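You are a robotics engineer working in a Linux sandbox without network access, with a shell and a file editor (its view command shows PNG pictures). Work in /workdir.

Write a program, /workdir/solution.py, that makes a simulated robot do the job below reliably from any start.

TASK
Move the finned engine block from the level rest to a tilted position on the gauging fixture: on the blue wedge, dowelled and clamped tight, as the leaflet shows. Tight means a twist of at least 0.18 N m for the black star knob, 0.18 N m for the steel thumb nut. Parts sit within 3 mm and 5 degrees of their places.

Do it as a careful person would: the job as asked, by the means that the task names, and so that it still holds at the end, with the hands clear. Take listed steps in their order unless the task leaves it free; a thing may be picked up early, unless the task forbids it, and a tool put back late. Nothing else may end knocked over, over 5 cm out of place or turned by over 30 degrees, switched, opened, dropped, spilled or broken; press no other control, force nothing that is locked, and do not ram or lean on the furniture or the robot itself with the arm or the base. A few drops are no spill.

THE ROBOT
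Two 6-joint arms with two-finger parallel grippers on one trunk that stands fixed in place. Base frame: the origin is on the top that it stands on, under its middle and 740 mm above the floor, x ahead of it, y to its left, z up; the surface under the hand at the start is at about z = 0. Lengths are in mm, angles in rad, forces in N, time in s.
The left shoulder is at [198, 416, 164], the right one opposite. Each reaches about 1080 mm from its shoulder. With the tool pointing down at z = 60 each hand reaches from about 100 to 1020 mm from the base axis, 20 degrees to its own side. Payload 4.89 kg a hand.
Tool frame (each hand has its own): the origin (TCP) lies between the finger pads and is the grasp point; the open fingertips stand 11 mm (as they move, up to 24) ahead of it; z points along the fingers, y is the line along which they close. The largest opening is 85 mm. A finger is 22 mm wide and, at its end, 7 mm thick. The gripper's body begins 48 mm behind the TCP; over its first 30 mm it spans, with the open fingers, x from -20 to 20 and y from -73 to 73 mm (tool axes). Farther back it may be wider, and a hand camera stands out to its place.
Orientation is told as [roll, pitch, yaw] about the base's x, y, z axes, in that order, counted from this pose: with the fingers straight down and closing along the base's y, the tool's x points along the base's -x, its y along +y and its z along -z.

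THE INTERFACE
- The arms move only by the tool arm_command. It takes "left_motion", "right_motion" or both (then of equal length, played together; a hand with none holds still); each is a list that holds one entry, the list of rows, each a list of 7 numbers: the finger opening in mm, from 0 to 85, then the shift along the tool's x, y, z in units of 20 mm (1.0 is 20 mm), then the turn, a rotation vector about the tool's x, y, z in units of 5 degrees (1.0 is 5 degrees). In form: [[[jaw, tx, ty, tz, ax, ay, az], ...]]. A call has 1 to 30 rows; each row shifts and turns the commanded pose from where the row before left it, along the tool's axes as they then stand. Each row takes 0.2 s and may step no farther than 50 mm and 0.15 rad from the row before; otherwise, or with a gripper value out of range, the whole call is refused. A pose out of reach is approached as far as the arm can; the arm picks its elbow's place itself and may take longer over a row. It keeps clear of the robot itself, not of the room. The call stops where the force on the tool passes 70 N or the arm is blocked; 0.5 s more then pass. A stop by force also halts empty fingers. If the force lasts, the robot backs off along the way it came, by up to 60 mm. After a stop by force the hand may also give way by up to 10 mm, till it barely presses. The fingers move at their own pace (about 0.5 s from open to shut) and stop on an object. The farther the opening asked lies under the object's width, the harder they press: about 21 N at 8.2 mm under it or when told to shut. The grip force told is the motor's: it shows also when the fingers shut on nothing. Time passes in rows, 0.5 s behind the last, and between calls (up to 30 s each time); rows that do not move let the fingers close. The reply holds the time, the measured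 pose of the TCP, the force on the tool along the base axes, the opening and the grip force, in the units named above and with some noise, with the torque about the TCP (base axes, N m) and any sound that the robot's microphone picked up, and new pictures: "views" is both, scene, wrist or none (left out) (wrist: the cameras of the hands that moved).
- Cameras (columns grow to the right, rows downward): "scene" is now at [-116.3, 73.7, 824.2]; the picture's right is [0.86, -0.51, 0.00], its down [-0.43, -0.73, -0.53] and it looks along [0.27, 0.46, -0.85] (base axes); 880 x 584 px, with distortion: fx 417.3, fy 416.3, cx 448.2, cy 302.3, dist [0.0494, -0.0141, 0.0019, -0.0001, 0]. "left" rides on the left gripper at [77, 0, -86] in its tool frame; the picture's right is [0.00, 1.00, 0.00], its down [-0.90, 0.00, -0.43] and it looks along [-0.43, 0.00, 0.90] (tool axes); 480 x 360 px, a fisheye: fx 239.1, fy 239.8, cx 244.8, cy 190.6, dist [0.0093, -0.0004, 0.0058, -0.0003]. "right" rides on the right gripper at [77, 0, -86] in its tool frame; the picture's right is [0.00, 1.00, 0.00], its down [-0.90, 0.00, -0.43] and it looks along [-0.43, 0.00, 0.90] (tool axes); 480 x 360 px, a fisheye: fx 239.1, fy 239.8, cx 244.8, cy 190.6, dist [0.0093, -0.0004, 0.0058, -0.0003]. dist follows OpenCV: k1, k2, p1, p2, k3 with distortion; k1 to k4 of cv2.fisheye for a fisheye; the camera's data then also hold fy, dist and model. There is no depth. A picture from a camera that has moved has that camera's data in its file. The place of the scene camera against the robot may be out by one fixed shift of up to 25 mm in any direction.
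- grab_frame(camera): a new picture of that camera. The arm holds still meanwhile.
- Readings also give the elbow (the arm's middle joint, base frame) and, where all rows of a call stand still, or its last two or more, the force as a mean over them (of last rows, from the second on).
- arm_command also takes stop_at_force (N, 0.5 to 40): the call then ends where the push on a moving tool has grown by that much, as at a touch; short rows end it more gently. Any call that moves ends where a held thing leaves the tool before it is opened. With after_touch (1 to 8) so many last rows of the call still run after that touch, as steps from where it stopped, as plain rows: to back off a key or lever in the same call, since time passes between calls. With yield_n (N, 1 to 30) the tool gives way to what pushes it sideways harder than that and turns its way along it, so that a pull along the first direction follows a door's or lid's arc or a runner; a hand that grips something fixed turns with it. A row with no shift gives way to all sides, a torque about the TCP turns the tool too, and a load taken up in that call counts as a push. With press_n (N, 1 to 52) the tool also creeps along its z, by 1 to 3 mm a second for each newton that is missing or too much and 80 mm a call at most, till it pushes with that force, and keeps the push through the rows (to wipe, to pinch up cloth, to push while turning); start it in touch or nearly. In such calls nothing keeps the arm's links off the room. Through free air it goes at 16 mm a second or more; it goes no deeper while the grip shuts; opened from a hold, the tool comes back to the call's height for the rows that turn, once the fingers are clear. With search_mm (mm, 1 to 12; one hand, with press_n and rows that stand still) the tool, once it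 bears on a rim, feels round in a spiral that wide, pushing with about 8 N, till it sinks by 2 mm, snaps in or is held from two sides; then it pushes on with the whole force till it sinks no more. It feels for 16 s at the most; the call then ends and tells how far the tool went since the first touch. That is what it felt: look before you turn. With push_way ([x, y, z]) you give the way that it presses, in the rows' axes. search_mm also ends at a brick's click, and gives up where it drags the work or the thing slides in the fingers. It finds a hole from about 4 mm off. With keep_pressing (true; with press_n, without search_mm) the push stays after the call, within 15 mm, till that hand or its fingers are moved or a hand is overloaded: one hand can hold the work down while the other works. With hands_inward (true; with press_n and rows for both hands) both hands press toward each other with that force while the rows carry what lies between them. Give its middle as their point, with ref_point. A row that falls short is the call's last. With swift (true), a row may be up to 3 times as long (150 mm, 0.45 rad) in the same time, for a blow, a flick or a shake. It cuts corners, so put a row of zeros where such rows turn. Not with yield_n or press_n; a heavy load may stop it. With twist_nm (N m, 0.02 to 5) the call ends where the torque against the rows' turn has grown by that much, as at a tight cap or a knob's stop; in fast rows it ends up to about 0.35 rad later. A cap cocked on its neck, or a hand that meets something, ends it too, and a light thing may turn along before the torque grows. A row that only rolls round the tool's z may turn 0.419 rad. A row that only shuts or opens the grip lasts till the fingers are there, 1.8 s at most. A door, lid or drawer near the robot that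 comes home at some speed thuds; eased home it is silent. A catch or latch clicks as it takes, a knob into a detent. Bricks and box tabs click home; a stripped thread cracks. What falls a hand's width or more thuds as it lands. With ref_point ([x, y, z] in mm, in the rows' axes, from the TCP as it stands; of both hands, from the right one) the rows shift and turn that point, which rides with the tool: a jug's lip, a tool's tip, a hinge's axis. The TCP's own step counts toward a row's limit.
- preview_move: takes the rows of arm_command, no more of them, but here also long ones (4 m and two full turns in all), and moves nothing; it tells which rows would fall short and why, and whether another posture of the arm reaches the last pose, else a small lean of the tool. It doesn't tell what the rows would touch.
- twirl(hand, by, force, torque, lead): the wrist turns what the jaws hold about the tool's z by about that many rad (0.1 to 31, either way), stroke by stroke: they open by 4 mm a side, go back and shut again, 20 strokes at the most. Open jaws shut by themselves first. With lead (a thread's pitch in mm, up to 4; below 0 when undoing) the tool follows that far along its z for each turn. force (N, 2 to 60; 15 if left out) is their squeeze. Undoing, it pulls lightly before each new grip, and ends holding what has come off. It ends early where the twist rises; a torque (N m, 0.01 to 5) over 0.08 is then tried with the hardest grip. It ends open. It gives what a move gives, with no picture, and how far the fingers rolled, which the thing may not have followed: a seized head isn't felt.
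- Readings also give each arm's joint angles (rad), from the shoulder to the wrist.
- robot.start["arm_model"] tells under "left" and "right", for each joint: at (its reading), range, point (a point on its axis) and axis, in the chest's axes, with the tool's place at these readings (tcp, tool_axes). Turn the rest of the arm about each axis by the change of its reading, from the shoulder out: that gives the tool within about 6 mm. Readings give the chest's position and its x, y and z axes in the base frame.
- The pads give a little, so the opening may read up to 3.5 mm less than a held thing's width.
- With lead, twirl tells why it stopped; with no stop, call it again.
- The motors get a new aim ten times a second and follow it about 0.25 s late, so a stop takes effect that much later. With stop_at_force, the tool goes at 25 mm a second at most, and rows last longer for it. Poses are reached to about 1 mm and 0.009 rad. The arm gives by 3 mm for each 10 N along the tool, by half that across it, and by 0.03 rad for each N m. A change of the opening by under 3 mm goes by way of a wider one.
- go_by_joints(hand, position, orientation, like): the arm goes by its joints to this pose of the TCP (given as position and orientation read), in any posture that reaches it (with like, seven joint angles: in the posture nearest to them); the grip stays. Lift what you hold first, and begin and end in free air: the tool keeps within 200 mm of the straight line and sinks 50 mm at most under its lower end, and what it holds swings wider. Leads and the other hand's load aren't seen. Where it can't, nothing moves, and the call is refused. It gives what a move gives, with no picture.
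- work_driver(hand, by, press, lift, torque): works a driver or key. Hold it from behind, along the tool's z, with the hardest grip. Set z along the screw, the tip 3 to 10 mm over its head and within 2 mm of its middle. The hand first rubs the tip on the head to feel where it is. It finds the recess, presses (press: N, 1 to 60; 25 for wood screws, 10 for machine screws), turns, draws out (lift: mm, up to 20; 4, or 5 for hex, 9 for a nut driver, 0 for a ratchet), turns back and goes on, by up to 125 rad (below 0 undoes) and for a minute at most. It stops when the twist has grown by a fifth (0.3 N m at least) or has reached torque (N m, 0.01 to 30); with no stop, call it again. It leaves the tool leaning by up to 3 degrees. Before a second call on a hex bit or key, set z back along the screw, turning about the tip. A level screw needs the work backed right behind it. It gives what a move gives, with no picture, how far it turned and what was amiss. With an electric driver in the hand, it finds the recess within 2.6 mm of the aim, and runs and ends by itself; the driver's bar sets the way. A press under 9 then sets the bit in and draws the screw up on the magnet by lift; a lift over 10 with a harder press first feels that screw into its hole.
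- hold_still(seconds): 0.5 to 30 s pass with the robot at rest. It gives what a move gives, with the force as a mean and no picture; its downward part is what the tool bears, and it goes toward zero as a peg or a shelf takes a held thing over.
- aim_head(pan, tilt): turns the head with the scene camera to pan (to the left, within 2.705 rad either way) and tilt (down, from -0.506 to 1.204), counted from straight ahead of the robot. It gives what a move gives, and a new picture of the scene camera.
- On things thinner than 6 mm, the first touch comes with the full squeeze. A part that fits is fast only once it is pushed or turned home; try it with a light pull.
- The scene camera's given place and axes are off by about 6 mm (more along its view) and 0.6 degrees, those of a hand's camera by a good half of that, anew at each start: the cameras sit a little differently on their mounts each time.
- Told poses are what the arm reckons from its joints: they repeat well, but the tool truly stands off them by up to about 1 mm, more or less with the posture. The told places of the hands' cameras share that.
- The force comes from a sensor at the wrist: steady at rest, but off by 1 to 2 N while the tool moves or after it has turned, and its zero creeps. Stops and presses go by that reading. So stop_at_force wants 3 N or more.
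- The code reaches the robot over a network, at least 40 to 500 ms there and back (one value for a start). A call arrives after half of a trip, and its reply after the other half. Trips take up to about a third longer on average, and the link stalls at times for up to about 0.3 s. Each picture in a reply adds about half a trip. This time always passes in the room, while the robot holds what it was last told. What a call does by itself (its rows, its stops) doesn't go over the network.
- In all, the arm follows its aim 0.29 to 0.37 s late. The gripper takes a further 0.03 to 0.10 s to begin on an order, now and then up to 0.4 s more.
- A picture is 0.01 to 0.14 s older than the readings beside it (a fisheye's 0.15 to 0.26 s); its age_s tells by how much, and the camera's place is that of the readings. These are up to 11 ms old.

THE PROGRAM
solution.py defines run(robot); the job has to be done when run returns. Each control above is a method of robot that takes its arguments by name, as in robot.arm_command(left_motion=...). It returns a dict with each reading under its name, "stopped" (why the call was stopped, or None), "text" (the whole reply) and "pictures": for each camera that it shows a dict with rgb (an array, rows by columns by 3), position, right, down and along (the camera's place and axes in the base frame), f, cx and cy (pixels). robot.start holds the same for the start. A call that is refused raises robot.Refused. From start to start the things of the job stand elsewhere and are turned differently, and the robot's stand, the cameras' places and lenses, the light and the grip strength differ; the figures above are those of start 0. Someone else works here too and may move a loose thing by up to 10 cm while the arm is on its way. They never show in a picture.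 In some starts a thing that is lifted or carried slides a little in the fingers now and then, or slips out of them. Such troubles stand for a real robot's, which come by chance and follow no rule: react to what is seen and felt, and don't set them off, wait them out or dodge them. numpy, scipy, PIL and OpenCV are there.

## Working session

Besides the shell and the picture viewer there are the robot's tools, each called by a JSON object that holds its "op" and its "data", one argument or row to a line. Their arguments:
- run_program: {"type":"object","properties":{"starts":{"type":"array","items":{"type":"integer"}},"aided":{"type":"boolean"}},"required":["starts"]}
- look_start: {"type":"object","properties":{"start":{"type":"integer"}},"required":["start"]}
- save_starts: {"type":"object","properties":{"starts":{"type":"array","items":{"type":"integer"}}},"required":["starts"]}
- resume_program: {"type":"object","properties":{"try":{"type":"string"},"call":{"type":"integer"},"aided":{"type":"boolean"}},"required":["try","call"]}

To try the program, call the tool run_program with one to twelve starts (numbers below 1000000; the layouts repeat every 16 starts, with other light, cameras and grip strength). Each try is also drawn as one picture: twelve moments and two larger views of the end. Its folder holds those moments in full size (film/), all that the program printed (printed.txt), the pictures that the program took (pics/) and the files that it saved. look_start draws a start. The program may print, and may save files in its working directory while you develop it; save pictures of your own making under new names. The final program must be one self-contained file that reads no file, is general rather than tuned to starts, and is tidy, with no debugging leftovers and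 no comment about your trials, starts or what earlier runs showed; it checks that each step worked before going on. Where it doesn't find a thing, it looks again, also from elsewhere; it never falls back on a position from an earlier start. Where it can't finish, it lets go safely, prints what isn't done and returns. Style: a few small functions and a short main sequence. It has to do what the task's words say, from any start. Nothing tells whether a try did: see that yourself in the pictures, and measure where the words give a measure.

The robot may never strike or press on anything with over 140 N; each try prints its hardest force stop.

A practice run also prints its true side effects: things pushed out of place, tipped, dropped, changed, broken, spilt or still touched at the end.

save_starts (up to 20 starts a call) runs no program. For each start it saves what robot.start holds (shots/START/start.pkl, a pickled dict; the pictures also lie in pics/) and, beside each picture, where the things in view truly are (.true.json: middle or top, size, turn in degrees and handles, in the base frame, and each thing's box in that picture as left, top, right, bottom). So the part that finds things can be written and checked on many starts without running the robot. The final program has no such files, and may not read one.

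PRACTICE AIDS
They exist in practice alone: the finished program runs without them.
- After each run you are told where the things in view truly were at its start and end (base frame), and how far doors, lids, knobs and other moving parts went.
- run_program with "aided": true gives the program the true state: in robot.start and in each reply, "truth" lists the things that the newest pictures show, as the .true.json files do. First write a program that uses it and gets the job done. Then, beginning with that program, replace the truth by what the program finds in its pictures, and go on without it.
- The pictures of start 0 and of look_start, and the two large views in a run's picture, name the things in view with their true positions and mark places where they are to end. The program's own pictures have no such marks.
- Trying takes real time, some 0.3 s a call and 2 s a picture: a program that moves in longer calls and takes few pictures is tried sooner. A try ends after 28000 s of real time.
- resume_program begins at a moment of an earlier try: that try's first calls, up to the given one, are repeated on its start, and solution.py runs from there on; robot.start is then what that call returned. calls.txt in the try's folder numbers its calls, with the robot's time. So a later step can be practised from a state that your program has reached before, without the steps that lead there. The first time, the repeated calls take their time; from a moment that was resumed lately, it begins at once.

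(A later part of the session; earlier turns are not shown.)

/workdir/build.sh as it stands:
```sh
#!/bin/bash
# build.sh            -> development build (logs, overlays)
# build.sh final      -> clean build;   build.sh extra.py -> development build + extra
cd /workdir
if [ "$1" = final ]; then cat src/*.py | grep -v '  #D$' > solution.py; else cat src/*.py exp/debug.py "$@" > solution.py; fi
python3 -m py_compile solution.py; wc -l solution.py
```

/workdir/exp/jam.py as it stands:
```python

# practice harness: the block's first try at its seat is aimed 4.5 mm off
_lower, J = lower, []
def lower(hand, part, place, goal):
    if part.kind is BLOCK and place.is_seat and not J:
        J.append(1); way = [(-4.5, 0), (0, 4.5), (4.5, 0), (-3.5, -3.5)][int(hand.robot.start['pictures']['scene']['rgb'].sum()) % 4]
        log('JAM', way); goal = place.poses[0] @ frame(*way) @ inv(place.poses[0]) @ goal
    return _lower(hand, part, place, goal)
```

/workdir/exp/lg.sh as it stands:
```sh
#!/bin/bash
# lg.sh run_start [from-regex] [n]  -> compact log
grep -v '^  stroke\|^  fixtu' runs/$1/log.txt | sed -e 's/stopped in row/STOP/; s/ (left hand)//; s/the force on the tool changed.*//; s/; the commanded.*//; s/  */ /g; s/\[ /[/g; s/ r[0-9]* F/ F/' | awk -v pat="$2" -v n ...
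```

{"op": "run_program", "data": {
  "starts": [106,96,97,99,107,108],
  "aided": true
}}

```text
start 106: the program ran to its end; ended at 1091 s after 490 calls; force stops 0; side effects: none; picture: runs/046_start106/film.png
truly, at the start (base frame, mm): blue tilt wedge middle [260.0, 187.0, 50.0], turned -90.0 degrees; steel dowel middle [123.0, 593.0, 18.0], turned -66.0 degrees; steel dowel middle [379.0, 550.0, 6.0], turned 102.0 degrees; finned engine block middle [272.0, 934.0, 39.0], turned 92.0 degrees; brass clamp disc middle [430.0, 608.0, 8.0], turned 159.0 degrees; steel thumb nut middle [102.0, 656.0, 9.0], turned 8.0 degrees; black star knob middle [186.0, 787.0, 13.0], turned 80.0 degrees; dowel holder middle [330.0, 840.0, 8.0], turned -90.0 degrees; hinge pin middle [385.0, -63.0, 47.0], turned -90.0 degrees; nylon washer middle [320.0, -37.0, 21.0], turned -90.0 degrees; nylon washer middle [320.0, -89.0, 21.0], turned -90.0 degrees; red tilt wedge middle [365.0, 194.0, 58.0], turned -90.0 degrees; flanged bush middle [255.0, -37.0, 18.0], turned -90.0 degrees; hinge pin middle [385.0, -167.0, 47.0], turned -90.0 degrees; flanged bush middle [255.0, -89.0, 18.0], turned -90.0 degrees; peg board middle [320.0, -115.0, 13.0], turned -90.0 degrees
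truly, at the end (base frame, mm): blue tilt wedge middle [284.0, 462.0, 66.0], turned -90.0 degrees; steel dowel middle [284.0, 525.0, 79.0], turned -112.0 degrees; steel dowel middle [285.0, 451.0, 53.0], turned 23.0 degrees; finned engine block middle [285.0, 476.0, 97.0], turned 90.0 degrees; brass clamp disc middle [285.0, 462.0, 136.0], turned 113.0 degrees; steel thumb nut middle [285.0, 400.0, 33.0], turned 177.0 degrees; black star knob middle [284.0, 456.0, 156.0], turned -38.0 degrees
The thumb nut is tight: it takes 0.35 N m.
The star knob is tight: it takes 0.38 N m.
The block is set up on the blue wedge, dowelled and clamped tight.

start 96: the program ran to its end; ended at 863 s after 408 calls; force stops 0; side effects: none; picture: runs/046_start96/film.png
truly, at the start (base frame, mm): blue tilt wedge middle [260.0, 187.0, 50.0], turned -90.0 degrees; steel dowel middle [388.0, 710.0, 18.0], turned -152.0 degrees; steel dowel middle [359.0, 919.0, 18.0], turned -111.0 degrees; finned engine block middle [187.0, 635.0, 49.0], turned 42.0 degrees; brass clamp disc middle [176.0, 858.0, 8.0], turned 133.0 degrees; steel thumb nut middle [429.0, 890.0, 9.0], turned 172.0 degrees; black star knob middle [411.0, 653.0, 13.0], turned -5.0 degrees; hinge pin middle [385.0, -63.0, 47.0], turned -90.0 degrees; nylon washer middle [320.0, -37.0, 21.0], turned -90.0 degrees; hinge pin middle [385.0, -167.0, 47.0], turned -90.0 degrees; nylon washer middle [320.0, -89.0, 21.0], turned -90.0 degrees; peg board middle [320.0, -115.0, 13.0], turned -90.0 degrees; red locking cap middle [320.0, -141.0, 18.0], turned 0.0 degrees; flanged bush middle [255.0, -37.0, 18.0], turned -90.0 degrees; red tilt wedge middle [365.0, 194.0, 58.0], turned -90.0 degrees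; flanged bush middle [255.0, -89.0, 18.0], turned -90.0 degrees
truly, at the end (base frame, mm): blue tilt wedge middle [285.0, 462.0, 66.0], turned -90.0 degrees; steel dowel middle [285.0, 451.0, 53.0], turned 90.0 degrees; steel dowel middle [285.0, 524.0, 79.0], turned -131.0 degrees; finned engine block middle [286.0, 476.0, 97.0], turned -89.0 degrees; brass clamp disc middle [285.0, 462.0, 136.0], turned 44.0 degrees; steel thumb nut middle [285.0, 400.0, 33.0], turned 43.0 degrees; black star knob middle [285.0, 456.0, 156.0], turned -54.0 degrees
The thumb nut is tight: it takes 0.37 N m.
The star knob is tight: it takes 0.39 N m.
The block is set up on the blue wedge, dowelled and clamped tight.

start 97: the program ran to its end; ended at 1073 s after 484 calls; force stops 0; side effects: none; picture: runs/046_start97/film.png
truly, at the start (base frame, mm): blue tilt wedge middle [260.0, 187.0, 50.0], turned -90.0 degrees; steel dowel middle [496.0, 904.0, 18.0], turned 91.0 degrees; steel dowel middle [451.0, 708.0, 18.0], turned 122.0 degrees; finned engine block middle [231.0, 825.0, 28.0], turned 39.0 degrees; brass clamp disc middle [421.0, 641.0, 8.0], turned -38.0 degrees; steel thumb nut middle [256.0, 890.0, 9.0], turned -83.0 degrees; black star knob middle [156.0, 908.0, 13.0], turned 110.0 degrees; hinge pin middle [385.0, -63.0, 47.0], turned -90.0 degrees; nylon washer middle [320.0, -37.0, 21.0], turned -90.0 degrees; dowel holder middle [330.0, 840.0, 8.0], turned -90.0 degrees; nylon washer middle [320.0, -89.0, 21.0], turned -90.0 degrees; red tilt wedge middle [365.0, 194.0, 58.0], turned -90.0 degrees; flanged bush middle [255.0, -37.0, 18.0], turned -90.0 degrees; hinge pin middle [385.0, -167.0, 47.0], turned -90.0 degrees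; flanged bush middle [255.0, -89.0, 18.0], turned -90.0 degrees; peg board middle [320.0, -115.0, 13.0], turned -90.0 degrees
truly, at the end (base frame, mm): blue tilt wedge middle [285.0, 462.0, 66.0], turned -90.0 degrees; steel dowel middle [285.0, 524.0, 79.0], turned 104.0 degrees; steel dowel middle [285.0, 451.0, 53.0], turned 24.0 degrees; finned engine block middle [285.0, 476.0, 97.0], turned -90.0 degrees; brass clamp disc middle [286.0, 462.0, 136.0], turned -83.0 degrees; steel thumb nut middle [285.0, 400.0, 33.0], turned 118.0 degrees; black star knob middle [285.0, 456.0, 156.0], turned 23.0 degrees
The thumb nut is tight: it takes 0.41 N m.
The star knob is tight: it takes 0.55 N m.
The block is set up on the blue wedge, dowelled and clamped tight.

start 99: the program ran to its end; ended at 839 s after 405 calls; force stops 0; side effects: none; picture: runs/046_start99/film.png
truly, at the start (base frame, mm): blue tilt wedge middle [260.0, 187.0, 50.0], turned -90.0 degrees; steel dowel middle [189.0, 632.0, 18.0], turned 123.0 degrees; steel dowel middle [222.0, 800.0, 18.0], turned -53.0 degrees; finned engine block middle [280.0, 692.0, 63.0], turned 142.0 degrees; brass clamp disc middle [403.0, 949.0, 8.0], turned 78.0 degrees; steel thumb nut middle [187.0, 870.0, 9.0], turned 82.0 degrees; black star knob middle [84.0, 720.0, 13.0], turned -105.0 degrees; hinge pin middle [385.0, -63.0, 47.0], turned -90.0 degrees; nylon washer middle [320.0, -37.0, 21.0], turned -90.0 degrees; hinge pin middle [385.0, -167.0, 47.0], turned -90.0 degrees; dowel holder middle [330.0, 840.0, 8.0], turned -90.0 degrees; nylon washer middle [320.0, -89.0, 21.0], turned -90.0 degrees; red locking cap middle [320.0, -141.0, 18.0], turned 0.0 degrees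; peg board middle [320.0, -115.0, 13.0], turned -90.0 degrees; flanged bush middle [255.0, -37.0, 18.0], turned -90.0 degrees; red tilt wedge middle [365.0, 194.0, 58.0], turned -90.0 degrees
truly, at the end (base frame, mm): blue tilt wedge middle [285.0, 462.0, 66.0], turned -90.0 degrees; steel dowel middle [285.0, 451.0, 53.0], turned -24.0 degrees; steel dowel middle [285.0, 524.0, 79.0], turned -76.0 degrees; finned engine block middle [285.0, 476.0, 97.0], turned 90.0 degrees; brass clamp disc middle [285.0, 462.0, 136.0], turned 3.0 degrees; steel thumb nut middle [285.0, 400.0, 33.0], turned -73.0 degrees; black star knob middle [285.0, 455.0, 156.0], turned 140.0 degrees
The thumb nut is tight: it takes 0.33 N m.
The star knob is tight: it takes 0.37 N m.
The block is set up on the blue wedge, dowelled and clamped tight.

start 107: the program ran to its end; ended at 984 s after 486 calls; force stops 0; side effects: none; picture: runs/046_start107/film.png
truly, at the start (base frame, mm): blue tilt wedge middle [260.0, 187.0, 50.0], turned -90.0 degrees; steel dowel middle [248.0, 897.0, 18.0], turned 103.0 degrees; steel dowel middle [397.0, 680.0, 18.0], turned -76.0 degrees; finned engine block middle [383.0, 481.0, 46.0], turned -80.0 degrees; brass clamp disc middle [134.0, 625.0, 8.0], turned -137.0 degrees; steel thumb nut middle [395.0, 609.0, 9.0], turned -148.0 degrees; black star knob middle [314.0, 949.0, 13.0], turned 8.0 degrees; hinge pin middle [385.0, -63.0, 47.0], turned -90.0 degrees; red tilt wedge middle [365.0, 194.0, 58.0], turned -90.0 degrees; dowel holder middle [330.0, 840.0, 8.0], turned -90.0 degrees; nylon washer middle [320.0, -37.0, 21.0], turned -90.0 degrees; nylon washer middle [320.0, -89.0, 21.0], turned -90.0 degrees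; hinge pin middle [385.0, -167.0, 47.0], turned -90.0 degrees; flanged bush middle [255.0, -37.0, 18.0], turned -90.0 degrees; peg board middle [320.0, -115.0, 13.0], turned -90.0 degrees; red locking cap middle [320.0, -141.0, 18.0], turned 0.0 degrees
truly, at the end (base frame, mm): blue tilt wedge middle [284.0, 462.0, 66.0], turned -90.0 degrees; steel dowel middle [285.0, 524.0, 79.0], turned 89.0 degrees; steel dowel middle [284.0, 451.0, 53.0], turned 169.0 degrees; finned engine block middle [284.0, 476.0, 97.0], turned -92.0 degrees; brass clamp disc middle [284.0, 462.0, 136.0], turned 163.0 degrees; steel thumb nut middle [285.0, 400.0, 33.0], turned 100.0 degrees; black star knob middle [284.0, 455.0, 156.0], turned -104.0 degrees
Looking again, as the dowel is not where it was expected.
The thumb nut is tight: it takes 0.34 N m.
The star knob is tight: it takes 0.38 N m.
The block is set up on the blue wedge, dowelled and clamped tight.

start 108: the program ran to its end; ended at 990 s after 427 calls; force stops 0; side effects: none; picture: runs/046_start108/film.png
truly, at the start (base frame, mm): blue tilt wedge middle [260.0, 187.0, 50.0], turned -90.0 degrees; steel dowel middle [143.0, 648.0, 18.0], turned -68.0 degrees; steel dowel middle [336.0, 928.0, 18.0], turned 142.0 degrees; finned engine block middle [419.0, 679.0, 28.0], turned -79.0 degrees; brass clamp disc middle [402.0, 916.0, 8.0], turned -147.0 degrees; steel thumb nut middle [121.0, 596.0, 9.0], turned 114.0 degrees; black star knob middle [436.0, 809.0, 13.0], turned -120.0 degrees; hinge pin middle [385.0, -63.0, 47.0], turned -90.0 degrees; red tilt wedge middle [365.0, 194.0, 58.0], turned -90.0 degrees; dowel holder middle [330.0, 840.0, 8.0], turned -90.0 degrees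; nylon washer middle [320.0, -37.0, 21.0], turned -90.0 degrees; nylon washer middle [320.0, -89.0, 21.0], turned -90.0 degrees; hinge pin middle [385.0, -167.0, 47.0], turned -90.0 degrees; flanged bush middle [255.0, -37.0, 18.0], turned -90.0 degrees; peg board middle [320.0, -115.0, 13.0], turned -90.0 degrees; red locking cap middle [320.0, -141.0, 18.0], turned 0.0 degrees
truly, at the end (base frame, mm): blue tilt wedge middle [285.0, 462.0, 66.0], turned -90.0 degrees; steel dowel middle [285.0, 525.0, 79.0], turned -117.0 degrees; steel dowel middle [285.0, 451.0, 53.0], turned 2.0 degrees; finned engine block middle [285.0, 476.0, 97.0], turned -89.0 degrees; brass clamp disc middle [284.0, 462.0, 136.0], turned 153.0 degrees; steel thumb nut middle [285.0, 400.0, 33.0], turned -32.0 degrees; black star knob middle [285.0, 456.0, 156.0], turned 135.0 degrees
The thumb nut is tight: it takes 0.38 N m.
The star knob is tight: it takes 0.36 N m.
The block is set up on the blue wedge, dowelled and clamped tight.
```

```bash
cd /workdir; for s in 106 96 97 99 107 108; do echo == $s; exp/lg.sh 046_start$s JAM 60 | grep -v "travel\|sought\|local" | awk '/FITTED engine/{print; exit} {print}' | sed 's/ c[0-9]* t[0-9]* F/ F/' | cut -c1-120; done
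```

```text
== 106
JAM (4.5, 0)
 over [-0.06 -0.33 30.31 -0.07 -0.13 0.07] F[-0.1 -0.2 -3.5] jaw 56.0 
 touch 23.9 [-0.14 -0.75 23.86 0.04 -0.02 0.05] F[-0.5 0.8 -3. ] jaw 56.0 STOP 4: 
 press 23.8 [-0.77 -0.22 23.78 0.1 -0.13 0.04] F[-1.5 -2.5 4.1] jaw 56.0 
 search 24.0 [-0.21 -0.51 23.98 -0.09 -0.13 -0.32] F[1.4 -1.6 2.9] jaw 56.0 left joints allow a turn about the tool's z 
 hold [0.81 0.74 0.07 0.6 0.75 0.12 0.3 ] [-0.05 0.03 0.04 0.02 -0.05 -0.13] F[-0.7 1.3 -5.5] jaw 56.0 
 hold [0.79 0.72 0.63 0.27 0.71 0.52 0.27] [0. -0.01 -0.01 -0.02 -0.07 0.13] F[0.5 0.8 -5.2] jaw 56.0 
 over [-0.32 -0.14 23.99 -0.09 -0.07 0.28] F[0.2 0.1 -3.9] jaw 56.0 
 touch -0.4 [-0.02 -0.24 -0.41 -0.09 -0.07 0.28] F[0.4 0.7 -2.8] jaw 56.0 STOP 8: 
inspect dowel 0.85 [284.8 524.6 78.8 42.5 19.9] seat [-0.24 -0.06 -0.08 0.13 -0.3 134.28] F[1.3 -0.2 0.8] jaw 85.1 
FITTED dowel F[1.3 -0.2 0.8] jaw 85.1 
inspect dowel 0.71 [284.4 450.8 52.3 -59.3 19.9] seat [0.2 -0.47 0.18 0.28 -0.07 29.21] F[1.2 -0.1 -0.1] jaw 85.1 
FITTED dowel F[1.2 -0.1 -0.1] jaw 85.1 
inspect engine block 0.81 [199.9 839.9 38.9 90.3 0. ] seat [-309.74 -84.87 -175.81 31.11 -0.02 -177.03] F[1.2 -0.7 0.4] 
grip engine block seat w56 take 11.7 leave 11.7 lean 10 14
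take engine block 0.89 [-0.57 -0.21 -0.05 0.01 0.03 -0.06] F[-0.2 0.5 -0.3] jaw 72.4 
 shut [0.21 -0.12 -0.47 0.12 -0.47 0.04] F[0.2 -1.1 0.3] jaw 56.0 
 hold [0.76 0.64 0.45 0.12 0.63 0.39 0.11] [-0.07 0.06 -0. 0. -0.04 0.02] F[0.1 -0.9 -4.1] jaw 56.0 
 hold [0.81 0.69 -0.08 0.04 0.69 -0.09 0.08] [-0.02 -0.03 0.05 0.02 0.09 -0.23] F[-0.4 -0.9 -2.4] jaw 56.0 
 over [0.61 0.6 30.41 0.12 0.07 -0.16] F[-0.6 0.6 -3.3] jaw 56.0 
 touch 0.3 [-0.67 -0.78 0.3 0.05 -0.28 0.31] F[0.1 -0.2 -2.2] jaw 56.0 STOP 9: 
 press 0.3 [-1.08 -0.26 0.26 -0.06 -0.28 0.33] F[1.9 -3.4 1.9] jaw 56.0 
inspect engine block 0.77 [283.5 476. 96.2 89.9 19.9] seat [-0.44 -1.43 -0.19 0.02 -0.05 179.9 ] F[1.5 -0.4 -0.2] jaw 85
FITTED engine block F[1.5 -0.4 -0.2] jaw 85.1 
== 96
JAM (4.5, 0)
 over [-0.74 -0.34 30.87 -0.18 -0.06 0.15] F[0.2 0. -4.2] jaw 56.0 
 touch 23.8 [-1. -0.31 23.85 -0.07 0.18 0.15] F[0. 0. -2.] jaw 56.0 STOP 4: 
 press 23.7 [-1.03 -0.11 23.69 -0.07 0.34 0.12] F[0.5 -0.4 2.3] jaw 56.0 
 search -0.2 [-5.22 1.26 -0.18 -0.38 -0.24 0.41] F[-0.4 -0.1 -2. ] jaw 56.0 STOP 3: it sank and bears again, or is held 
inspect engine block 0.77 [285.5 476.5 96.9 -89.8 19.9] seat [-0.81 0.4 -0.04 -0.04 0.02 0.11] F[2.3 1. 3.6] jaw 85.3 
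FITTED engine block F[2.3 1. 3.6] jaw 85.3 
== 97
JAM (4.5, 0)
 over [-0.01 -1.16 31.22 -0.43 0.14 0.2 ] F[-0.1 0.6 -4. ] jaw 55.9 
 touch 24.0 [-0.27 -0.04 23.99 -0.32 0.15 0.24] F[0.1 -0.3 -2.4] jaw 55.9 STOP 4: 
 press 23.9 [-0.14 0.28 23.87 -0.3 0.26 0.16] F[-0.1 -1.1 2.7] jaw 55.9 
 search 24.0 [0.12 1. 24.03 -0.1 0.17 0.8 ] F[-0.9 0. 3.7] jaw 55.9 left joints allow a turn about the tool's z of: [2.6
 hold [0.75 0.69 0.57 0.28 0.68 0.58 0.3 ] [-0. 0.01 -0. -0.06 0.16 -0.05] F[-0.3 0.1 -3.8] jaw 55.9 
 hold [0.76 0.71 0.59 0.3 0.7 0.57 0.29] [0.08 0.02 0.07 0.06 -0.09 -0.03] F[1.1 -1.2 -7.2] jaw 55.9 
 over [0.13 0.09 23.84 0.17 -0.1 0.44] F[0. 0.1 -4.1] jaw 55.9 
 touch 0.2 [0.12 -0.5 0.25 -0. -0.1 -0.07] F[0. -0.1 -3.2] jaw 55.9 STOP 8: 
inspect dowel 0.64 [285.2 523.2 79.7 56.9 19.9] seat [1.33 0.46 0.43 0.2 -0.74 148.44] F[-0.9 0.5 1.1] jaw 85.2 
FITTED dowel F[-0.9 0.5 1.1] jaw 85.2 
inspect dowel 0.83 [285.1 451.3 53.2 -58.8 19.9] seat [0. 0.04 -0.01 0.14 -0.04 29.6 ] F[-0.6 0.2 0.8] jaw 85.2 
FITTED dowel F[-0.6 0.2 0.8] jaw 85.2 
inspect engine block 0.70 [200. 839.2 39.1 -0.2 0. ] seat [-308.78 -84.68 -176.06 -15.64 -15.6 88.75] F[-0.3 0.6 0.8] ja
grip engine block seat w56 take 11.7 leave 11.7 lean 10 14
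take engine block 0.71 [0.21 0.17 -0.01 0.01 0.01 0.06] F[0.3 0. -0.2] jaw 72.5 
 shut [-0.26 -0.29 -0.11 0.24 0.09 0.09] F[-0.5 -0.2 0.4] jaw 55.9 
 hold [0.76 0.63 0.45 0.12 0.64 0.43 0.1 ] [-0.09 0.03 -0.08 -0.11 -0.04 0.12] F[-0.5 0.6 -3.6] jaw 55.9 
 hold [0.72 0.6 0.43 0.06 0.6 0.44 0.06] [-0.13 -0.03 -0.09 -0.12 0.13 0.02] F[-0.9 1.5 -0.7] jaw 55.9 
 over [-0.45 0.13 30.94 0.02 0.15 0.07] F[0.1 0.3 -3.8] jaw 55.9 
 touch -0.3 [-0.4 -0.07 -0.25 0.02 0.04 0.09] F[0.2 -0.6 -2.7] jaw 55.9 STOP 9: 
 press -0.3 [-0.27 0.23 -0.31 0.02 0.04 0.09] F[-0.5 -1.5 1.5] jaw 55.9 
inspect engine block 0.73 [285.1 476.4 97. -89.5 19.9] seat [-0.56 -0.05 -0.31 -0.13 0.01 0.36] F[1. -1.8 -1.9] jaw 85.2
FITTED engine block F[1. -1.8 -1.9] jaw 85.2 
== 99
JAM (-4.5, 0)
 over [-0.21 0.71 31.48 0.08 0. 0.17] F[0.1 0. -3.9] jaw 56.1 
 touch 24.3 [-0.47 -0.49 24.26 0.08 0. 0.17] F[0.4 -0.4 -2.3] jaw 56.1 STOP 4: 
 press 24.0 [-0.24 -0.43 23.98 0.04 0.17 0.25] F[0.4 -1.6 2.1] jaw 56.1 
 search 0.1 [3.32 0.12 0.07 -0.11 0.15 -0.17] F[0.3 -0.4 -3.2] jaw 56.1 STOP 3: it sank and bears again, or is held from
inspect engine block 0.66 [284.6 476.1 96.6 -90.5 19.9] seat [-0.54 -0.39 -0.2 0.17 -0.01 -0.44] F[1.1 0.7 0.6] jaw 85.3
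FITTED engine block F[1.1 0.7 0.6] jaw 85.3 
== 107
JAM (-3.5, -3.5)
 over [0.31 0.07 31.64 -0.34 -0.28 0.25] F[-0.5 0.6 -4.3] jaw 56.0 
 touch 24.0 [-0.15 -0.18 24.01 -0.38 -0.06 0.32] F[0.3 -0.4 -2.7] jaw 56.0 STOP 4: 
 press 23.7 [-0.4 0.66 23.75 -0.26 0.06 0.29] F[-0.2 -1.5 2.5] jaw 56.0 
 search 0.1 [1.06 4.22 0.08 -0.4 0.14 -1.67] F[1.2 -2.1 5. ] jaw 56.0 left joints allow a turn about the tool's z of: [2
inspect engine block 0.74 [284.8 476.2 97. -91.5 20. ] seat [-0.51 0. 0.17 0.54 0.02 -1.5 ] F[-1.7 -0.4 -1.9] jaw 85.1 
FITTED engine block F[-1.7 -0.4 -1.9] jaw 85.1 
== 108
JAM (4.5, 0)
 over [0.88 0.4 30.91 -0.11 -0.35 0.1 ] F[0.3 0.3 -3.6] jaw 56.0 
 touch 24.7 [-1.48 -0.04 24.67 -0.05 0.27 0.02] F[0. 0.1 -3.6] jaw 56.0 STOP 4: 
 press 24.7 [-0.79 1.02 24.69 -0.09 0.21 0.13] F[-1.6 -1.5 4.5] jaw 56.0 
 search 0.5 [-5.88 1.34 0.52 1.1 -0.26 1.14] F[0.4 -0.5 -2.6] jaw 56.0 STOP 3: it sank and bears again, or is held from 
inspect engine block 0.82 [284.5 476.5 96.6 -89. 19.9] seat [-0.33 -0.67 0.21 -0.3 0.01 0.83] F[-2.1 0.3 -2. ] jaw 85.1 
FITTED engine block F[-2.1 0.3 -2. ] jaw 85.1 
```

```bash
cd /workdir && ./build.sh && tail -5 solution.py
```

```text
1794 solution.py
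                r = f(**k); CALLS[0] += 1
                if r.get('sound'): log('    SOUND', r['sound'], 'c%d' % CALLS[0])
                return r
            return g
    bench.left.robot = bench.right.robot = Counted()
```

{"op": "run_program", "data": {
  "starts": [114,115,116,117,118,120,121,122,123,125,126,127]
}}

```text
start 114: the program ran to its end; ended at 886 s after 447 calls; force stops 0; side effects: none; picture: runs/047_start114/film.png
truly, at the start (base frame, mm): blue tilt wedge middle [260.0, 187.0, 50.0], turned -90.0 degrees; steel dowel middle [163.0, 714.0, 18.0], turned -36.0 degrees; steel dowel middle [195.0, 674.0, 18.0], turned 22.0 degrees; finned engine block middle [384.0, 658.0, 39.0], turned 87.0 degrees; brass clamp disc middle [205.0, 791.0, 8.0], turned 100.0 degrees; steel thumb nut middle [193.0, 894.0, 9.0], turned -135.0 degrees; black star knob middle [504.0, 749.0, 13.0], turned 162.0 degrees; dowel holder middle [330.0, 840.0, 8.0], turned -90.0 degrees; hinge pin middle [385.0, -63.0, 47.0], turned -90.0 degrees; red tilt wedge middle [365.0, 194.0, 58.0], turned -90.0 degrees; nylon washer middle [320.0, -37.0, 21.0], turned -90.0 degrees; nylon washer middle [320.0, -89.0, 21.0], turned -90.0 degrees; hinge pin middle [385.0, -167.0, 47.0], turned -90.0 degrees; flanged bush middle [255.0, -37.0, 18.0], turned -90.0 degrees; peg board middle [320.0, -115.0, 13.0], turned -90.0 degrees; red locking cap middle [320.0, -141.0, 18.0], turned 0.0 degrees
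truly, at the end (base frame, mm): blue tilt wedge middle [285.0, 462.0, 66.0], turned -90.0 degrees; steel dowel middle [285.0, 451.0, 53.0], turned 176.0 degrees; steel dowel middle [285.0, 524.0, 79.0], turned -5.0 degrees; finned engine block middle [285.0, 475.0, 97.0], turned 90.0 degrees; brass clamp disc middle [285.0, 462.0, 136.0], turned 13.0 degrees; steel thumb nut middle [285.0, 400.0, 33.0], turned 45.0 degrees; black star knob middle [285.0, 455.0, 156.0], turned 73.0 degrees
Looking again, as the clamp disc has been moved.
The thumb nut is tight: it takes 0.45 N m.
The star knob is tight: it takes 0.49 N m.
The block is set up on the blue wedge, dowelled and clamped tight.

start 115: the program ran to its end; ended at 792 s after 408 calls; force stops 0; side effects: none; picture: runs/047_start115/film.png
truly, at the start (base frame, mm): blue tilt wedge middle [260.0, 187.0, 50.0], turned -90.0 degrees; steel dowel middle [189.0, 632.0, 18.0], turned 123.0 degrees; steel dowel middle [222.0, 800.0, 18.0], turned -53.0 degrees; finned engine block middle [280.0, 692.0, 63.0], turned 142.0 degrees; brass clamp disc middle [403.0, 949.0, 8.0], turned 78.0 degrees; steel thumb nut middle [187.0, 870.0, 9.0], turned 82.0 degrees; black star knob middle [84.0, 720.0, 13.0], turned -105.0 degrees; dowel holder middle [330.0, 840.0, 8.0], turned -90.0 degrees; hinge pin middle [385.0, -63.0, 47.0], turned -90.0 degrees; nylon washer middle [320.0, -37.0, 21.0], turned -90.0 degrees; nylon washer middle [320.0, -89.0, 21.0], turned -90.0 degrees; red tilt wedge middle [365.0, 194.0, 58.0], turned -90.0 degrees; flanged bush middle [255.0, -37.0, 18.0], turned -90.0 degrees; hinge pin middle [385.0, -167.0, 47.0], turned -90.0 degrees; flanged bush middle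 [255.0, -89.0, 18.0], turned -90.0 degrees; peg board middle [320.0, -115.0, 13.0], turned -90.0 degrees
truly, at the end (base frame, mm): blue tilt wedge middle [285.0, 462.0, 66.0], turned -90.0 degrees; steel dowel middle [285.0, 524.0, 79.0], turned 91.0 degrees; steel dowel middle [285.0, 451.0, 53.0], turned 156.0 degrees; finned engine block middle [285.0, 476.0, 97.0], turned 90.0 degrees; brass clamp disc middle [285.0, 462.0, 136.0], turned 3.0 degrees; steel thumb nut middle [285.0, 400.0, 33.0], turned -96.0 degrees; black star knob middle [285.0, 456.0, 156.0], turned 126.0 degrees
The thumb nut is tight: it takes 0.35 N m.
The star knob is tight: it takes 0.65 N m.
The block is set up on the blue wedge, dowelled and clamped tight.

start 116: the program ran to its end; ended at 1111 s after 570 calls; force stops 0; side effects: none; picture: runs/047_start116/film.png
truly, at the start (base frame, mm): blue tilt wedge middle [260.0, 187.0, 50.0], turned -90.0 degrees; steel dowel middle [167.0, 551.0, 18.0], turned -80.0 degrees; steel dowel middle [96.0, 815.0, 18.0], turned -149.0 degrees; finned engine block middle [261.0, 454.0, 55.0], turned -68.0 degrees; brass clamp disc middle [158.0, 776.0, 8.0], turned -163.0 degrees; steel thumb nut middle [499.0, 737.0, 9.0], turned 52.0 degrees; black star knob middle [170.0, 624.0, 13.0], turned 51.0 degrees; hinge pin middle [385.0, -63.0, 47.0], turned -90.0 degrees; dowel holder middle [330.0, 840.0, 8.0], turned -90.0 degrees; nylon washer middle [320.0, -37.0, 21.0], turned -90.0 degrees; red tilt wedge middle [365.0, 194.0, 58.0], turned -90.0 degrees; nylon washer middle [320.0, -89.0, 21.0], turned -90.0 degrees; flanged bush middle [255.0, -37.0, 18.0], turned -90.0 degrees; flanged bush middle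 [255.0, -89.0, 18.0], turned -90.0 degrees; hinge pin middle [385.0, -167.0, 47.0], turned -90.0 degrees; peg board middle [320.0, -115.0, 13.0], turned -90.0 degrees
truly, at the end (base frame, mm): blue tilt wedge middle [285.0, 462.0, 66.0], turned -90.0 degrees; steel dowel middle [285.0, 451.0, 53.0], turned 46.0 degrees; steel dowel middle [285.0, 524.0, 79.0], turned 166.0 degrees; finned engine block middle [285.0, 476.0, 97.0], turned -90.0 degrees; brass clamp disc middle [285.0, 462.0, 136.0], turned 106.0 degrees; steel thumb nut middle [285.0, 400.0, 33.0], turned -64.0 degrees; black star knob middle [285.0, 456.0, 156.0], turned -24.0 degrees
The thumb nut is tight: it takes 0.41 N m.
Looking again, as the dowel did not come along: stopped in row 7 (left hand): the held thing left the tool; the commanded pose is now the measured one.
Looking again, as the clamp disc did not come along: stopped in row 7 (left hand): the held thing left the tool; the commanded pose is now the measured one.
The star knob is tight: it takes 0.35 N m.
The block is set up on the blue wedge, dowelled and clamped tight.

start 117: the program ran to its end; ended at 1130 s after 488 calls; force stops 0; side effects: none; picture: runs/047_start117/film.png
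truly, at the start (base frame, mm): blue tilt wedge middle [260.0, 187.0, 50.0], turned -90.0 degrees; steel dowel middle [399.0, 1041.0, 18.0], turned 149.0 degrees; steel dowel middle [445.0, 631.0, 18.0], turned -90.0 degrees; finned engine block middle [243.0, 480.0, 55.0], turned 60.0 degrees; brass clamp disc middle [99.0, 656.0, 8.0], turned -73.0 degrees; steel thumb nut middle [242.0, 867.0, 9.0], turned -52.0 degrees; black star knob middle [519.0, 921.0, 13.0], turned -7.0 degrees; dowel holder middle [330.0, 840.0, 8.0], turned -90.0 degrees; hinge pin middle [385.0, -63.0, 47.0], turned -90.0 degrees; hinge pin middle [385.0, -167.0, 47.0], turned -90.0 degrees; nylon washer middle [320.0, -37.0, 21.0], turned -90.0 degrees; nylon washer middle [320.0, -89.0, 21.0], turned -90.0 degrees; red locking cap middle [320.0, -141.0, 18.0], turned 0.0 degrees; peg board middle [320.0, -115.0, 13.0], turned -90.0 degrees; flanged bush middle [255.0, -37.0, 18.0], turned -90.0 degrees; red tilt wedge middle [365.0, 194.0, 58.0], turned -90.0 degrees
truly, at the end (base frame, mm): blue tilt wedge middle [286.0, 462.0, 66.0], turned -90.0 degrees; steel dowel middle [286.0, 451.0, 53.0], turned 89.0 degrees; steel dowel middle [286.0, 524.0, 79.0], turned -75.0 degrees; finned engine block middle [286.0, 476.0, 97.0], turned 90.0 degrees; brass clamp disc middle [286.0, 462.0, 136.0], turned -178.0 degrees; steel thumb nut middle [285.0, 400.0, 33.0], turned 151.0 degrees; black star knob middle [286.0, 456.0, 156.0], turned -113.0 degrees
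The thumb nut is tight: it takes 0.35 N m.
Looking again, as the left hand was stopped on its way: stopped in row 1 (left hand): the held thing left the tool; the commanded pose is now the measured one.
The star knob is tight: it takes 0.54 N m.
The block is set up on the blue wedge, dowelled and clamped tight.

start 118: the program ran to its end; ended at 1840 s after 912 calls; force stops 0; side effects: none; picture: runs/047_start118/film.png
truly, at the start (base frame, mm): blue tilt wedge middle [210.0, 187.0, 50.0], turned -90.0 degrees; steel dowel middle [226.0, 963.0, 18.0], turned 96.0 degrees; steel dowel middle [389.0, 600.0, 18.0], turned 68.0 degrees; finned engine block middle [441.0, 760.0, 28.0], turned -86.0 degrees; brass clamp disc middle [75.0, 765.0, 8.0], turned -72.0 degrees; steel thumb nut middle [504.0, 825.0, 9.0], turned 38.0 degrees; black star knob middle [301.0, 848.0, 13.0], turned 117.0 degrees; hinge pin middle [335.0, -63.0, 47.0], turned -90.0 degrees; red tilt wedge middle [315.0, 194.0, 58.0], turned -90.0 degrees; nylon washer middle [270.0, -37.0, 21.0], turned -90.0 degrees; nylon washer middle [270.0, -89.0, 21.0], turned -90.0 degrees; hinge pin middle [335.0, -167.0, 47.0], turned -90.0 degrees; peg board middle [270.0, -115.0, 13.0], turned -90.0 degrees; dowel holder middle [341.0, 752.0, 8.0], turned -78.0 degrees; flanged bush middle [205.0, -37.0, 18.0], turned -90.0 degrees; red locking cap middle [270.0, -141.0, 18.0], turned 0.0 degrees
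truly, at the end (base frame, mm): blue tilt wedge middle [236.0, 462.0, 66.0], turned -90.0 degrees; steel dowel middle [235.0, 451.0, 53.0], turned 115.0 degrees; finned engine block middle [236.0, 477.0, 97.0], turned 88.0 degrees; brass clamp disc middle [236.0, 462.0, 136.0], turned -165.0 degrees; steel thumb nut middle [235.0, 400.0, 33.0], turned 121.0 degrees; black star knob middle [236.0, 456.0, 156.0], turned 32.0 degrees
Looking again, as the fingers missed the thumb nut.
Looking again, as the left hand was stopped on its way: stopped in row 8 (left hand): the held thing left the tool; the commanded pose is now the measured one.
Looking again, as the thumb nut did not come along: stopped in row 4 (left hand): the arm was blocked (upper arm on something outside); the commanded pose is now the measured one.
Looking again, as the left hand was stopped on its way: stopped in row 3 (left hand): the arm was blocked (upper arm on something outside); the commanded pose is now the measured one.
Looking again, as the left hand was stopped on its way: stopped in row 5 (left hand): the arm was blocked (upper arm on something outside); the commanded pose is now the measured one.
The thumb nut is tight: it takes 0.43 N m.
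Looking again, as the left hand was stopped on its way: stopped in row 13 (left hand): the held thing left the tool; the commanded pose is now the measured one.
Looking again, as the dowel has slipped out of the fingers.
Looking again, as the star knob did not come along: stopped in row 7 (left hand): the held thing left the tool; the commanded pose is now the measured one.
The star knob is tight: it takes 0.37 N m.
The block is set up on the blue wedge, dowelled and clamped tight.

start 120: the program ran to its end; ended at 918 s after 440 calls; force stops 0; side effects: none; picture: runs/047_start120/film.png
truly, at the start (base frame, mm): blue tilt wedge middle [260.0, 187.0, 50.0], turned -90.0 degrees; steel dowel middle [73.0, 735.0, 18.0], turned -146.0 degrees; steel dowel middle [356.0, 622.0, 18.0], turned -174.0 degrees; finned engine block middle [260.0, 488.0, 55.0], turned 0.0 degrees; brass clamp disc middle [403.0, 910.0, 8.0], turned 147.0 degrees; steel thumb nut middle [374.0, 982.0, 9.0], turned 61.0 degrees; black star knob middle [137.0, 773.0, 13.0], turned 111.0 degrees; hinge pin middle [385.0, -63.0, 47.0], turned -90.0 degrees; nylon washer middle [320.0, -37.0, 21.0], turned -90.0 degrees; dowel holder middle [330.0, 840.0, 8.0], turned -90.0 degrees; hinge pin middle [385.0, -167.0, 47.0], turned -90.0 degrees; nylon washer middle [320.0, -89.0, 21.0], turned -90.0 degrees; red tilt wedge middle [365.0, 194.0, 58.0], turned -90.0 degrees; peg board middle [320.0, -115.0, 13.0], turned -90.0 degrees; red locking cap middle [320.0, -141.0, 18.0], turned 0.0 degrees; flanged bush middle [255.0, -37.0, 18.0], turned -90.0 degrees
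truly, at the end (base frame, mm): blue tilt wedge middle [285.0, 462.0, 66.0], turned -90.0 degrees; steel dowel middle [285.0, 525.0, 79.0], turned 168.0 degrees; steel dowel middle [284.0, 451.0, 53.0], turned 146.0 degrees; finned engine block middle [284.0, 476.0, 97.0], turned 90.0 degrees; brass clamp disc middle [284.0, 462.0, 136.0], turned 72.0 degrees; steel thumb nut middle [285.0, 400.0, 33.0], turned -82.0 degrees; black star knob middle [285.0, 456.0, 156.0], turned 15.0 degrees
The thumb nut is tight: it takes 0.38 N m.
The star knob is tight: it takes 0.42 N m.
The block is set up on the blue wedge, dowelled and clamped tight.

start 121: the program ran to its end; ended at 1597 s after 838 calls; force stops 0; side effects: none; picture: runs/047_start121/film.png
truly, at the start (base frame, mm): blue tilt wedge middle [260.0, 187.0, 50.0], turned -90.0 degrees; steel dowel middle [389.0, 626.0, 18.0], turned 67.0 degrees; steel dowel middle [173.0, 700.0, 18.0], turned 168.0 degrees; finned engine block middle [321.0, 515.0, 55.0], turned -45.0 degrees; brass clamp disc middle [204.0, 891.0, 8.0], turned -13.0 degrees; steel thumb nut middle [482.0, 966.0, 9.0], turned -21.0 degrees; black star knob middle [432.0, 758.0, 13.0], turned 123.0 degrees; hinge pin middle [385.0, -63.0, 47.0], turned -90.0 degrees; nylon washer middle [320.0, -37.0, 21.0], turned -90.0 degrees; nylon washer middle [320.0, -89.0, 21.0], turned -90.0 degrees; hinge pin middle [385.0, -167.0, 47.0], turned -90.0 degrees; red tilt wedge middle [365.0, 194.0, 58.0], turned -90.0 degrees; dowel holder middle [330.0, 840.0, 8.0], turned -90.0 degrees; peg board middle [320.0, -115.0, 13.0], turned -90.0 degrees; flanged bush middle [255.0, -37.0, 18.0], turned -90.0 degrees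; red locking cap middle [320.0, -141.0, 18.0], turned 0.0 degrees
truly, at the end (base frame, mm): blue tilt wedge middle [285.0, 462.0, 66.0], turned -90.0 degrees; steel dowel middle [285.0, 524.0, 79.0], turned 76.0 degrees; steel dowel middle [285.0, 450.0, 53.0], turned 131.0 degrees; finned engine block middle [285.0, 475.0, 97.0], turned -90.0 degrees; brass clamp disc middle [284.0, 462.0, 136.0], turned -91.0 degrees; steel thumb nut middle [285.0, 400.0, 33.0], turned -142.0 degrees; black star knob middle [285.0, 455.0, 156.0], turned 94.0 degrees
Looking again, as the thumb nut did not come along: stopped in row 7 (left hand): the held thing left the tool; the commanded pose is now the measured one.
The thumb nut is tight: it takes 0.37 N m.
Looking again, as the left hand was stopped on its way: stopped in row 1 (left hand): the held thing left the tool; the commanded pose is now the measured one.
Looking again, as the left hand was stopped on its way: stopped in row 9 (left hand): the held thing left the tool; the commanded pose is now the measured one.
Looking again, as the fingers missed the clamp disc.
Looking again, as the left hand was stopped on its way: stopped in row 13 (left hand): the held thing left the tool; the commanded pose is now the measured one.
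The star knob is tight: it takes 0.58 N m.
The block is set up on the blue wedge, dowelled and clamped tight.

start 122: the program ran to its end; ended at 1218 s after 631 calls; force stops 0; side effects: none; picture: runs/047_start122/film.png
truly, at the start (base frame, mm): blue tilt wedge middle [260.0, 187.0, 50.0], turned -90.0 degrees; steel dowel middle [123.0, 593.0, 18.0], turned -66.0 degrees; steel dowel middle [379.0, 550.0, 6.0], turned 102.0 degrees; finned engine block middle [272.0, 934.0, 39.0], turned 92.0 degrees; brass clamp disc middle [430.0, 608.0, 8.0], turned 159.0 degrees; steel thumb nut middle [102.0, 656.0, 9.0], turned 8.0 degrees; black star knob middle [186.0, 787.0, 13.0], turned 80.0 degrees; dowel holder middle [330.0, 840.0, 8.0], turned -90.0 degrees; hinge pin middle [385.0, -63.0, 47.0], turned -90.0 degrees; red tilt wedge middle [365.0, 194.0, 58.0], turned -90.0 degrees; nylon washer middle [320.0, -37.0, 21.0], turned -90.0 degrees; nylon washer middle [320.0, -89.0, 21.0], turned -90.0 degrees; hinge pin middle [385.0, -167.0, 47.0], turned -90.0 degrees; flanged bush middle [255.0, -37.0, 18.0], turned -90.0 degrees; peg board middle [320.0, -115.0, 13.0], turned -90.0 degrees; red locking cap middle [320.0, -141.0, 18.0], turned 0.0 degrees
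truly, at the end (base frame, mm): blue tilt wedge middle [285.0, 462.0, 66.0], turned -90.0 degrees; steel dowel middle [284.0, 525.0, 79.0], turned -108.0 degrees; steel dowel middle [285.0, 451.0, 53.0], turned 21.0 degrees; finned engine block middle [285.0, 476.0, 97.0], turned -89.0 degrees; brass clamp disc middle [285.0, 462.0, 136.0], turned 114.0 degrees; steel thumb nut middle [285.0, 400.0, 33.0], turned 55.0 degrees; black star knob middle [285.0, 456.0, 156.0], turned -45.0 degrees
Looking again, as the left hand was stopped on its way: stopped in row 12 (left hand): the held thing left the tool; the commanded pose is now the measured one.
The thumb nut is tight: it takes 0.30 N m.
Looking again, as the dowel did not come along: stopped in row 7 (left hand): the held thing left the tool; the commanded pose is now the measured one.
Looking again, as the left hand was stopped on its way: stopped in row 8 (left hand): the held thing left the tool; the commanded pose is now the measured one.
The star knob is tight: it takes 0.38 N m.
The block is set up on the blue wedge, dowelled and clamped tight.

start 123: the program ran to its end; ended at 875 s after 464 calls; force stops 0; side effects: none; picture: runs/047_start123/film.png
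truly, at the start (base frame, mm): blue tilt wedge middle [260.0, 187.0, 50.0], turned -90.0 degrees; steel dowel middle [248.0, 897.0, 18.0], turned 103.0 degrees; steel dowel middle [397.0, 680.0, 18.0], turned -76.0 degrees; finned engine block middle [383.0, 481.0, 46.0], turned -80.0 degrees; brass clamp disc middle [134.0, 625.0, 8.0], turned -137.0 degrees; steel thumb nut middle [395.0, 609.0, 9.0], turned -148.0 degrees; black star knob middle [314.0, 949.0, 13.0], turned 8.0 degrees; hinge pin middle [385.0, -63.0, 47.0], turned -90.0 degrees; dowel holder middle [330.0, 840.0, 8.0], turned -90.0 degrees; nylon washer middle [320.0, -37.0, 21.0], turned -90.0 degrees; hinge pin middle [385.0, -167.0, 47.0], turned -90.0 degrees; nylon washer middle [320.0, -89.0, 21.0], turned -90.0 degrees; peg board middle [320.0, -115.0, 13.0], turned -90.0 degrees; red locking cap middle [320.0, -141.0, 18.0], turned 0.0 degrees; red tilt wedge middle [365.0, 194.0, 58.0], turned -90.0 degrees; flanged bush middle [255.0, -37.0, 18.0], turned -90.0 degrees
truly, at the end (base frame, mm): blue tilt wedge middle [286.0, 462.0, 66.0], turned -90.0 degrees; steel dowel middle [286.0, 451.0, 53.0], turned -49.0 degrees; steel dowel middle [286.0, 524.0, 79.0], turned -76.0 degrees; finned engine block middle [286.0, 476.0, 97.0], turned -90.0 degrees; brass clamp disc middle [286.0, 462.0, 136.0], turned 132.0 degrees; steel thumb nut middle [285.0, 400.0, 33.0], turned 100.0 degrees; black star knob middle [286.0, 456.0, 156.0], turned -108.0 degrees
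The thumb nut is tight: it takes 0.37 N m.
The star knob is tight: it takes 0.38 N m.
The block is set up on the blue wedge, dowelled and clamped tight.

start 125: the program ran to its end; ended at 823 s after 404 calls; force stops 0; side effects: none; picture: runs/047_start125/film.png
truly, at the start (base frame, mm): blue tilt wedge middle [260.0, 187.0, 50.0], turned -90.0 degrees; steel dowel middle [329.0, 945.0, 18.0], turned -92.0 degrees; steel dowel middle [226.0, 891.0, 18.0], turned -44.0 degrees; finned engine block middle [334.0, 475.0, 55.0], turned -27.0 degrees; brass clamp disc middle [402.0, 629.0, 8.0], turned -28.0 degrees; steel thumb nut middle [228.0, 784.0, 9.0], turned -145.0 degrees; black star knob middle [426.0, 805.0, 13.0], turned -85.0 degrees; hinge pin middle [385.0, -63.0, 47.0], turned -90.0 degrees; dowel holder middle [330.0, 840.0, 8.0], turned -90.0 degrees; nylon washer middle [320.0, -37.0, 21.0], turned -90.0 degrees; red tilt wedge middle [365.0, 194.0, 58.0], turned -90.0 degrees; nylon washer middle [320.0, -89.0, 21.0], turned -90.0 degrees; flanged bush middle [255.0, -37.0, 18.0], turned -90.0 degrees; flanged bush middle [255.0, -89.0, 18.0], turned -90.0 degrees; hinge pin middle [385.0, -167.0, 47.0], turned -90.0 degrees; peg board middle [320.0, -115.0, 13.0], turned -90.0 degrees
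truly, at the end (base frame, mm): blue tilt wedge middle [284.0, 462.0, 66.0], turned -90.0 degrees; steel dowel middle [285.0, 524.0, 79.0], turned -106.0 degrees; steel dowel middle [285.0, 451.0, 53.0], turned 166.0 degrees; finned engine block middle [284.0, 476.0, 97.0], turned -90.0 degrees; brass clamp disc middle [284.0, 462.0, 136.0], turned -73.0 degrees; steel thumb nut middle [285.0, 400.0, 33.0], turned 56.0 degrees; black star knob middle [284.0, 456.0, 156.0], turned -169.0 degrees
The thumb nut is tight: it takes 0.41 N m.
The star knob is tight: it takes 0.45 N m.
The block is set up on the blue wedge, dowelled and clamped tight.

start 126: the program ran to its end; ended at 1288 s after 623 calls; force stops 0; side effects: none; picture: runs/047_start126/film.png
truly, at the start (base frame, mm): blue tilt wedge middle [260.0, 187.0, 50.0], turned -90.0 degrees; steel dowel middle [248.0, 856.0, 18.0], turned -146.0 degrees; steel dowel middle [221.0, 936.0, 18.0], turned 37.0 degrees; finned engine block middle [243.0, 525.0, 55.0], turned -58.0 degrees; brass clamp disc middle [380.0, 953.0, 8.0], turned -175.0 degrees; steel thumb nut middle [129.0, 693.0, 9.0], turned -114.0 degrees; black star knob middle [405.0, 632.0, 13.0], turned 180.0 degrees; hinge pin middle [385.0, -63.0, 47.0], turned -90.0 degrees; nylon washer middle [320.0, -37.0, 21.0], turned -90.0 degrees; dowel holder middle [330.0, 840.0, 8.0], turned -90.0 degrees; nylon washer middle [320.0, -89.0, 21.0], turned -90.0 degrees; flanged bush middle [255.0, -37.0, 18.0], turned -90.0 degrees; red tilt wedge middle [365.0, 194.0, 58.0], turned -90.0 degrees; hinge pin middle [385.0, -167.0, 47.0], turned -90.0 degrees; flanged bush middle [255.0, -89.0, 18.0], turned -90.0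 degrees; peg board middle [320.0, -115.0, 13.0], turned -90.0 degrees
truly, at the end (base frame, mm): blue tilt wedge middle [285.0, 462.0, 66.0], turned -90.0 degrees; steel dowel middle [284.0, 451.0, 53.0], turned 62.0 degrees; steel dowel middle [285.0, 525.0, 79.0], turned -121.0 degrees; finned engine block middle [284.0, 476.0, 97.0], turned -91.0 degrees; brass clamp disc middle [284.0, 462.0, 136.0], turned 106.0 degrees; steel thumb nut middle [285.0, 400.0, 33.0], turned -101.0 degrees; black star knob middle [285.0, 456.0, 156.0], turned 161.0 degrees
Looking again, as the left hand was stopped on its way: stopped in row 10 (left hand): the held thing left the tool; the commanded pose is now the measured one.
Looking again, as the left hand was stopped on its way: stopped in row 1 (left hand): the held thing left the tool; the commanded pose is now the measured one.
The thumb nut is tight: it takes 0.40 N m.
Looking again, as the dowel did not come along: stopped in row 7 (left hand): the held thing left the tool; the commanded pose is now the measured one.
The star knob is tight: it takes 0.38 N m.
The block is set up on the blue wedge, dowelled and clamped tight.

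start 127: the program ran to its end; ended at 938 s after 456 calls; force stops 0; side effects: none; picture: runs/047_start127/film.png
truly, at the start (base frame, mm): blue tilt wedge middle [260.0, -213.0, 50.0], turned -90.0 degrees; steel dowel middle [286.0, 558.0, 18.0], turned 63.0 degrees; steel dowel middle [397.0, 193.0, 18.0], turned 47.0 degrees; finned engine block middle [281.0, 473.0, 49.0], turned -142.0 degrees; brass clamp disc middle [97.0, 244.0, 8.0], turned -161.0 degrees; steel thumb nut middle [427.0, 264.0, 9.0], turned 146.0 degrees; black star knob middle [470.0, 487.0, 13.0], turned 170.0 degrees; leaflet middle [614.0, 139.0, 133.0], turned -90.0 degrees; bearing box middle [190.0, 1005.0, 8.0], turned -87.0 degrees; red tilt wedge middle [365.0, -206.0, 58.0], turned -90.0 degrees; blue mailer right inner wall middle [190.0, 1131.0, 2.0], turned to 0.0 degrees (shut 90.0, open 0.0); blue mailer right wall top middle [190.0, 1170.0, 2.0], turned to 0.0 degrees (shut 90.0, open 0.0); blue mailer right outer wall middle [190.0, 1210.0, 2.0], turned to -0.0 degrees (shut 90.0, open 0.0); blue mailer right back ear middle [282.0, 1225.0, 2.0], turned to 0.0 degrees (shut 90.0, open 0.0); blue mailer right front ear middle [98.0, 1225.0, 2.0], turned to -0.0 degrees (shut 90.0, open 0.0); blue mailer right lid wing middle [374.0, 1231.0, 2.0], turned to 0.0 degrees (shut 90.0, open 0.0)
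truly, at the end (base frame, mm): blue tilt wedge middle [285.0, 62.0, 66.0], turned -90.0 degrees; steel dowel middle [285.0, 51.0, 53.0], turned -49.0 degrees; steel dowel middle [285.0, 125.0, 79.0], turned 24.0 degrees; finned engine block middle [284.0, 76.0, 97.0], turned 90.0 degrees; brass clamp disc middle [285.0, 62.0, 136.0], turned -177.0 degrees; steel thumb nut middle [285.0, 0.0, 33.0], turned 73.0 degrees; black star knob middle [285.0, 56.0, 156.0], turned 74.0 degrees
truly, parts that move: blue mailer right inner wall turns from 90 (shut) to 0 (open) degrees: 0 at the start, 0 to 0 on the way, 0 at the end; blue mailer right wall top turns from 90 (shut) to 0 (open) degrees: 0 at the start, 0 to 0 on the way, 0 at the end; blue mailer right outer wall turns from 90 (shut) to 0 (open) degrees: -0 at the start, -0 to -0 on the way, -0 at the end; blue mailer right back ear turns from 90 (shut) to 0 (open) degrees: 0 at the start, 0 to 0 on the way, 0 at the end; blue mailer right front ear turns from 90 (shut) to 0 (open) degrees: -0 at the start, -0 to -0 on the way, -0 at the end; blue mailer right lid wing turns from 90 (shut) to 0 (open) degrees: 0 at the start, 0 to 0 on the way, 0 at the end
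The thumb nut is tight: it takes 0.38 N m.
The star knob is tight: it takes 0.39 N m.
The block is set up on the blue wedge, dowelled and clamped tight.
```

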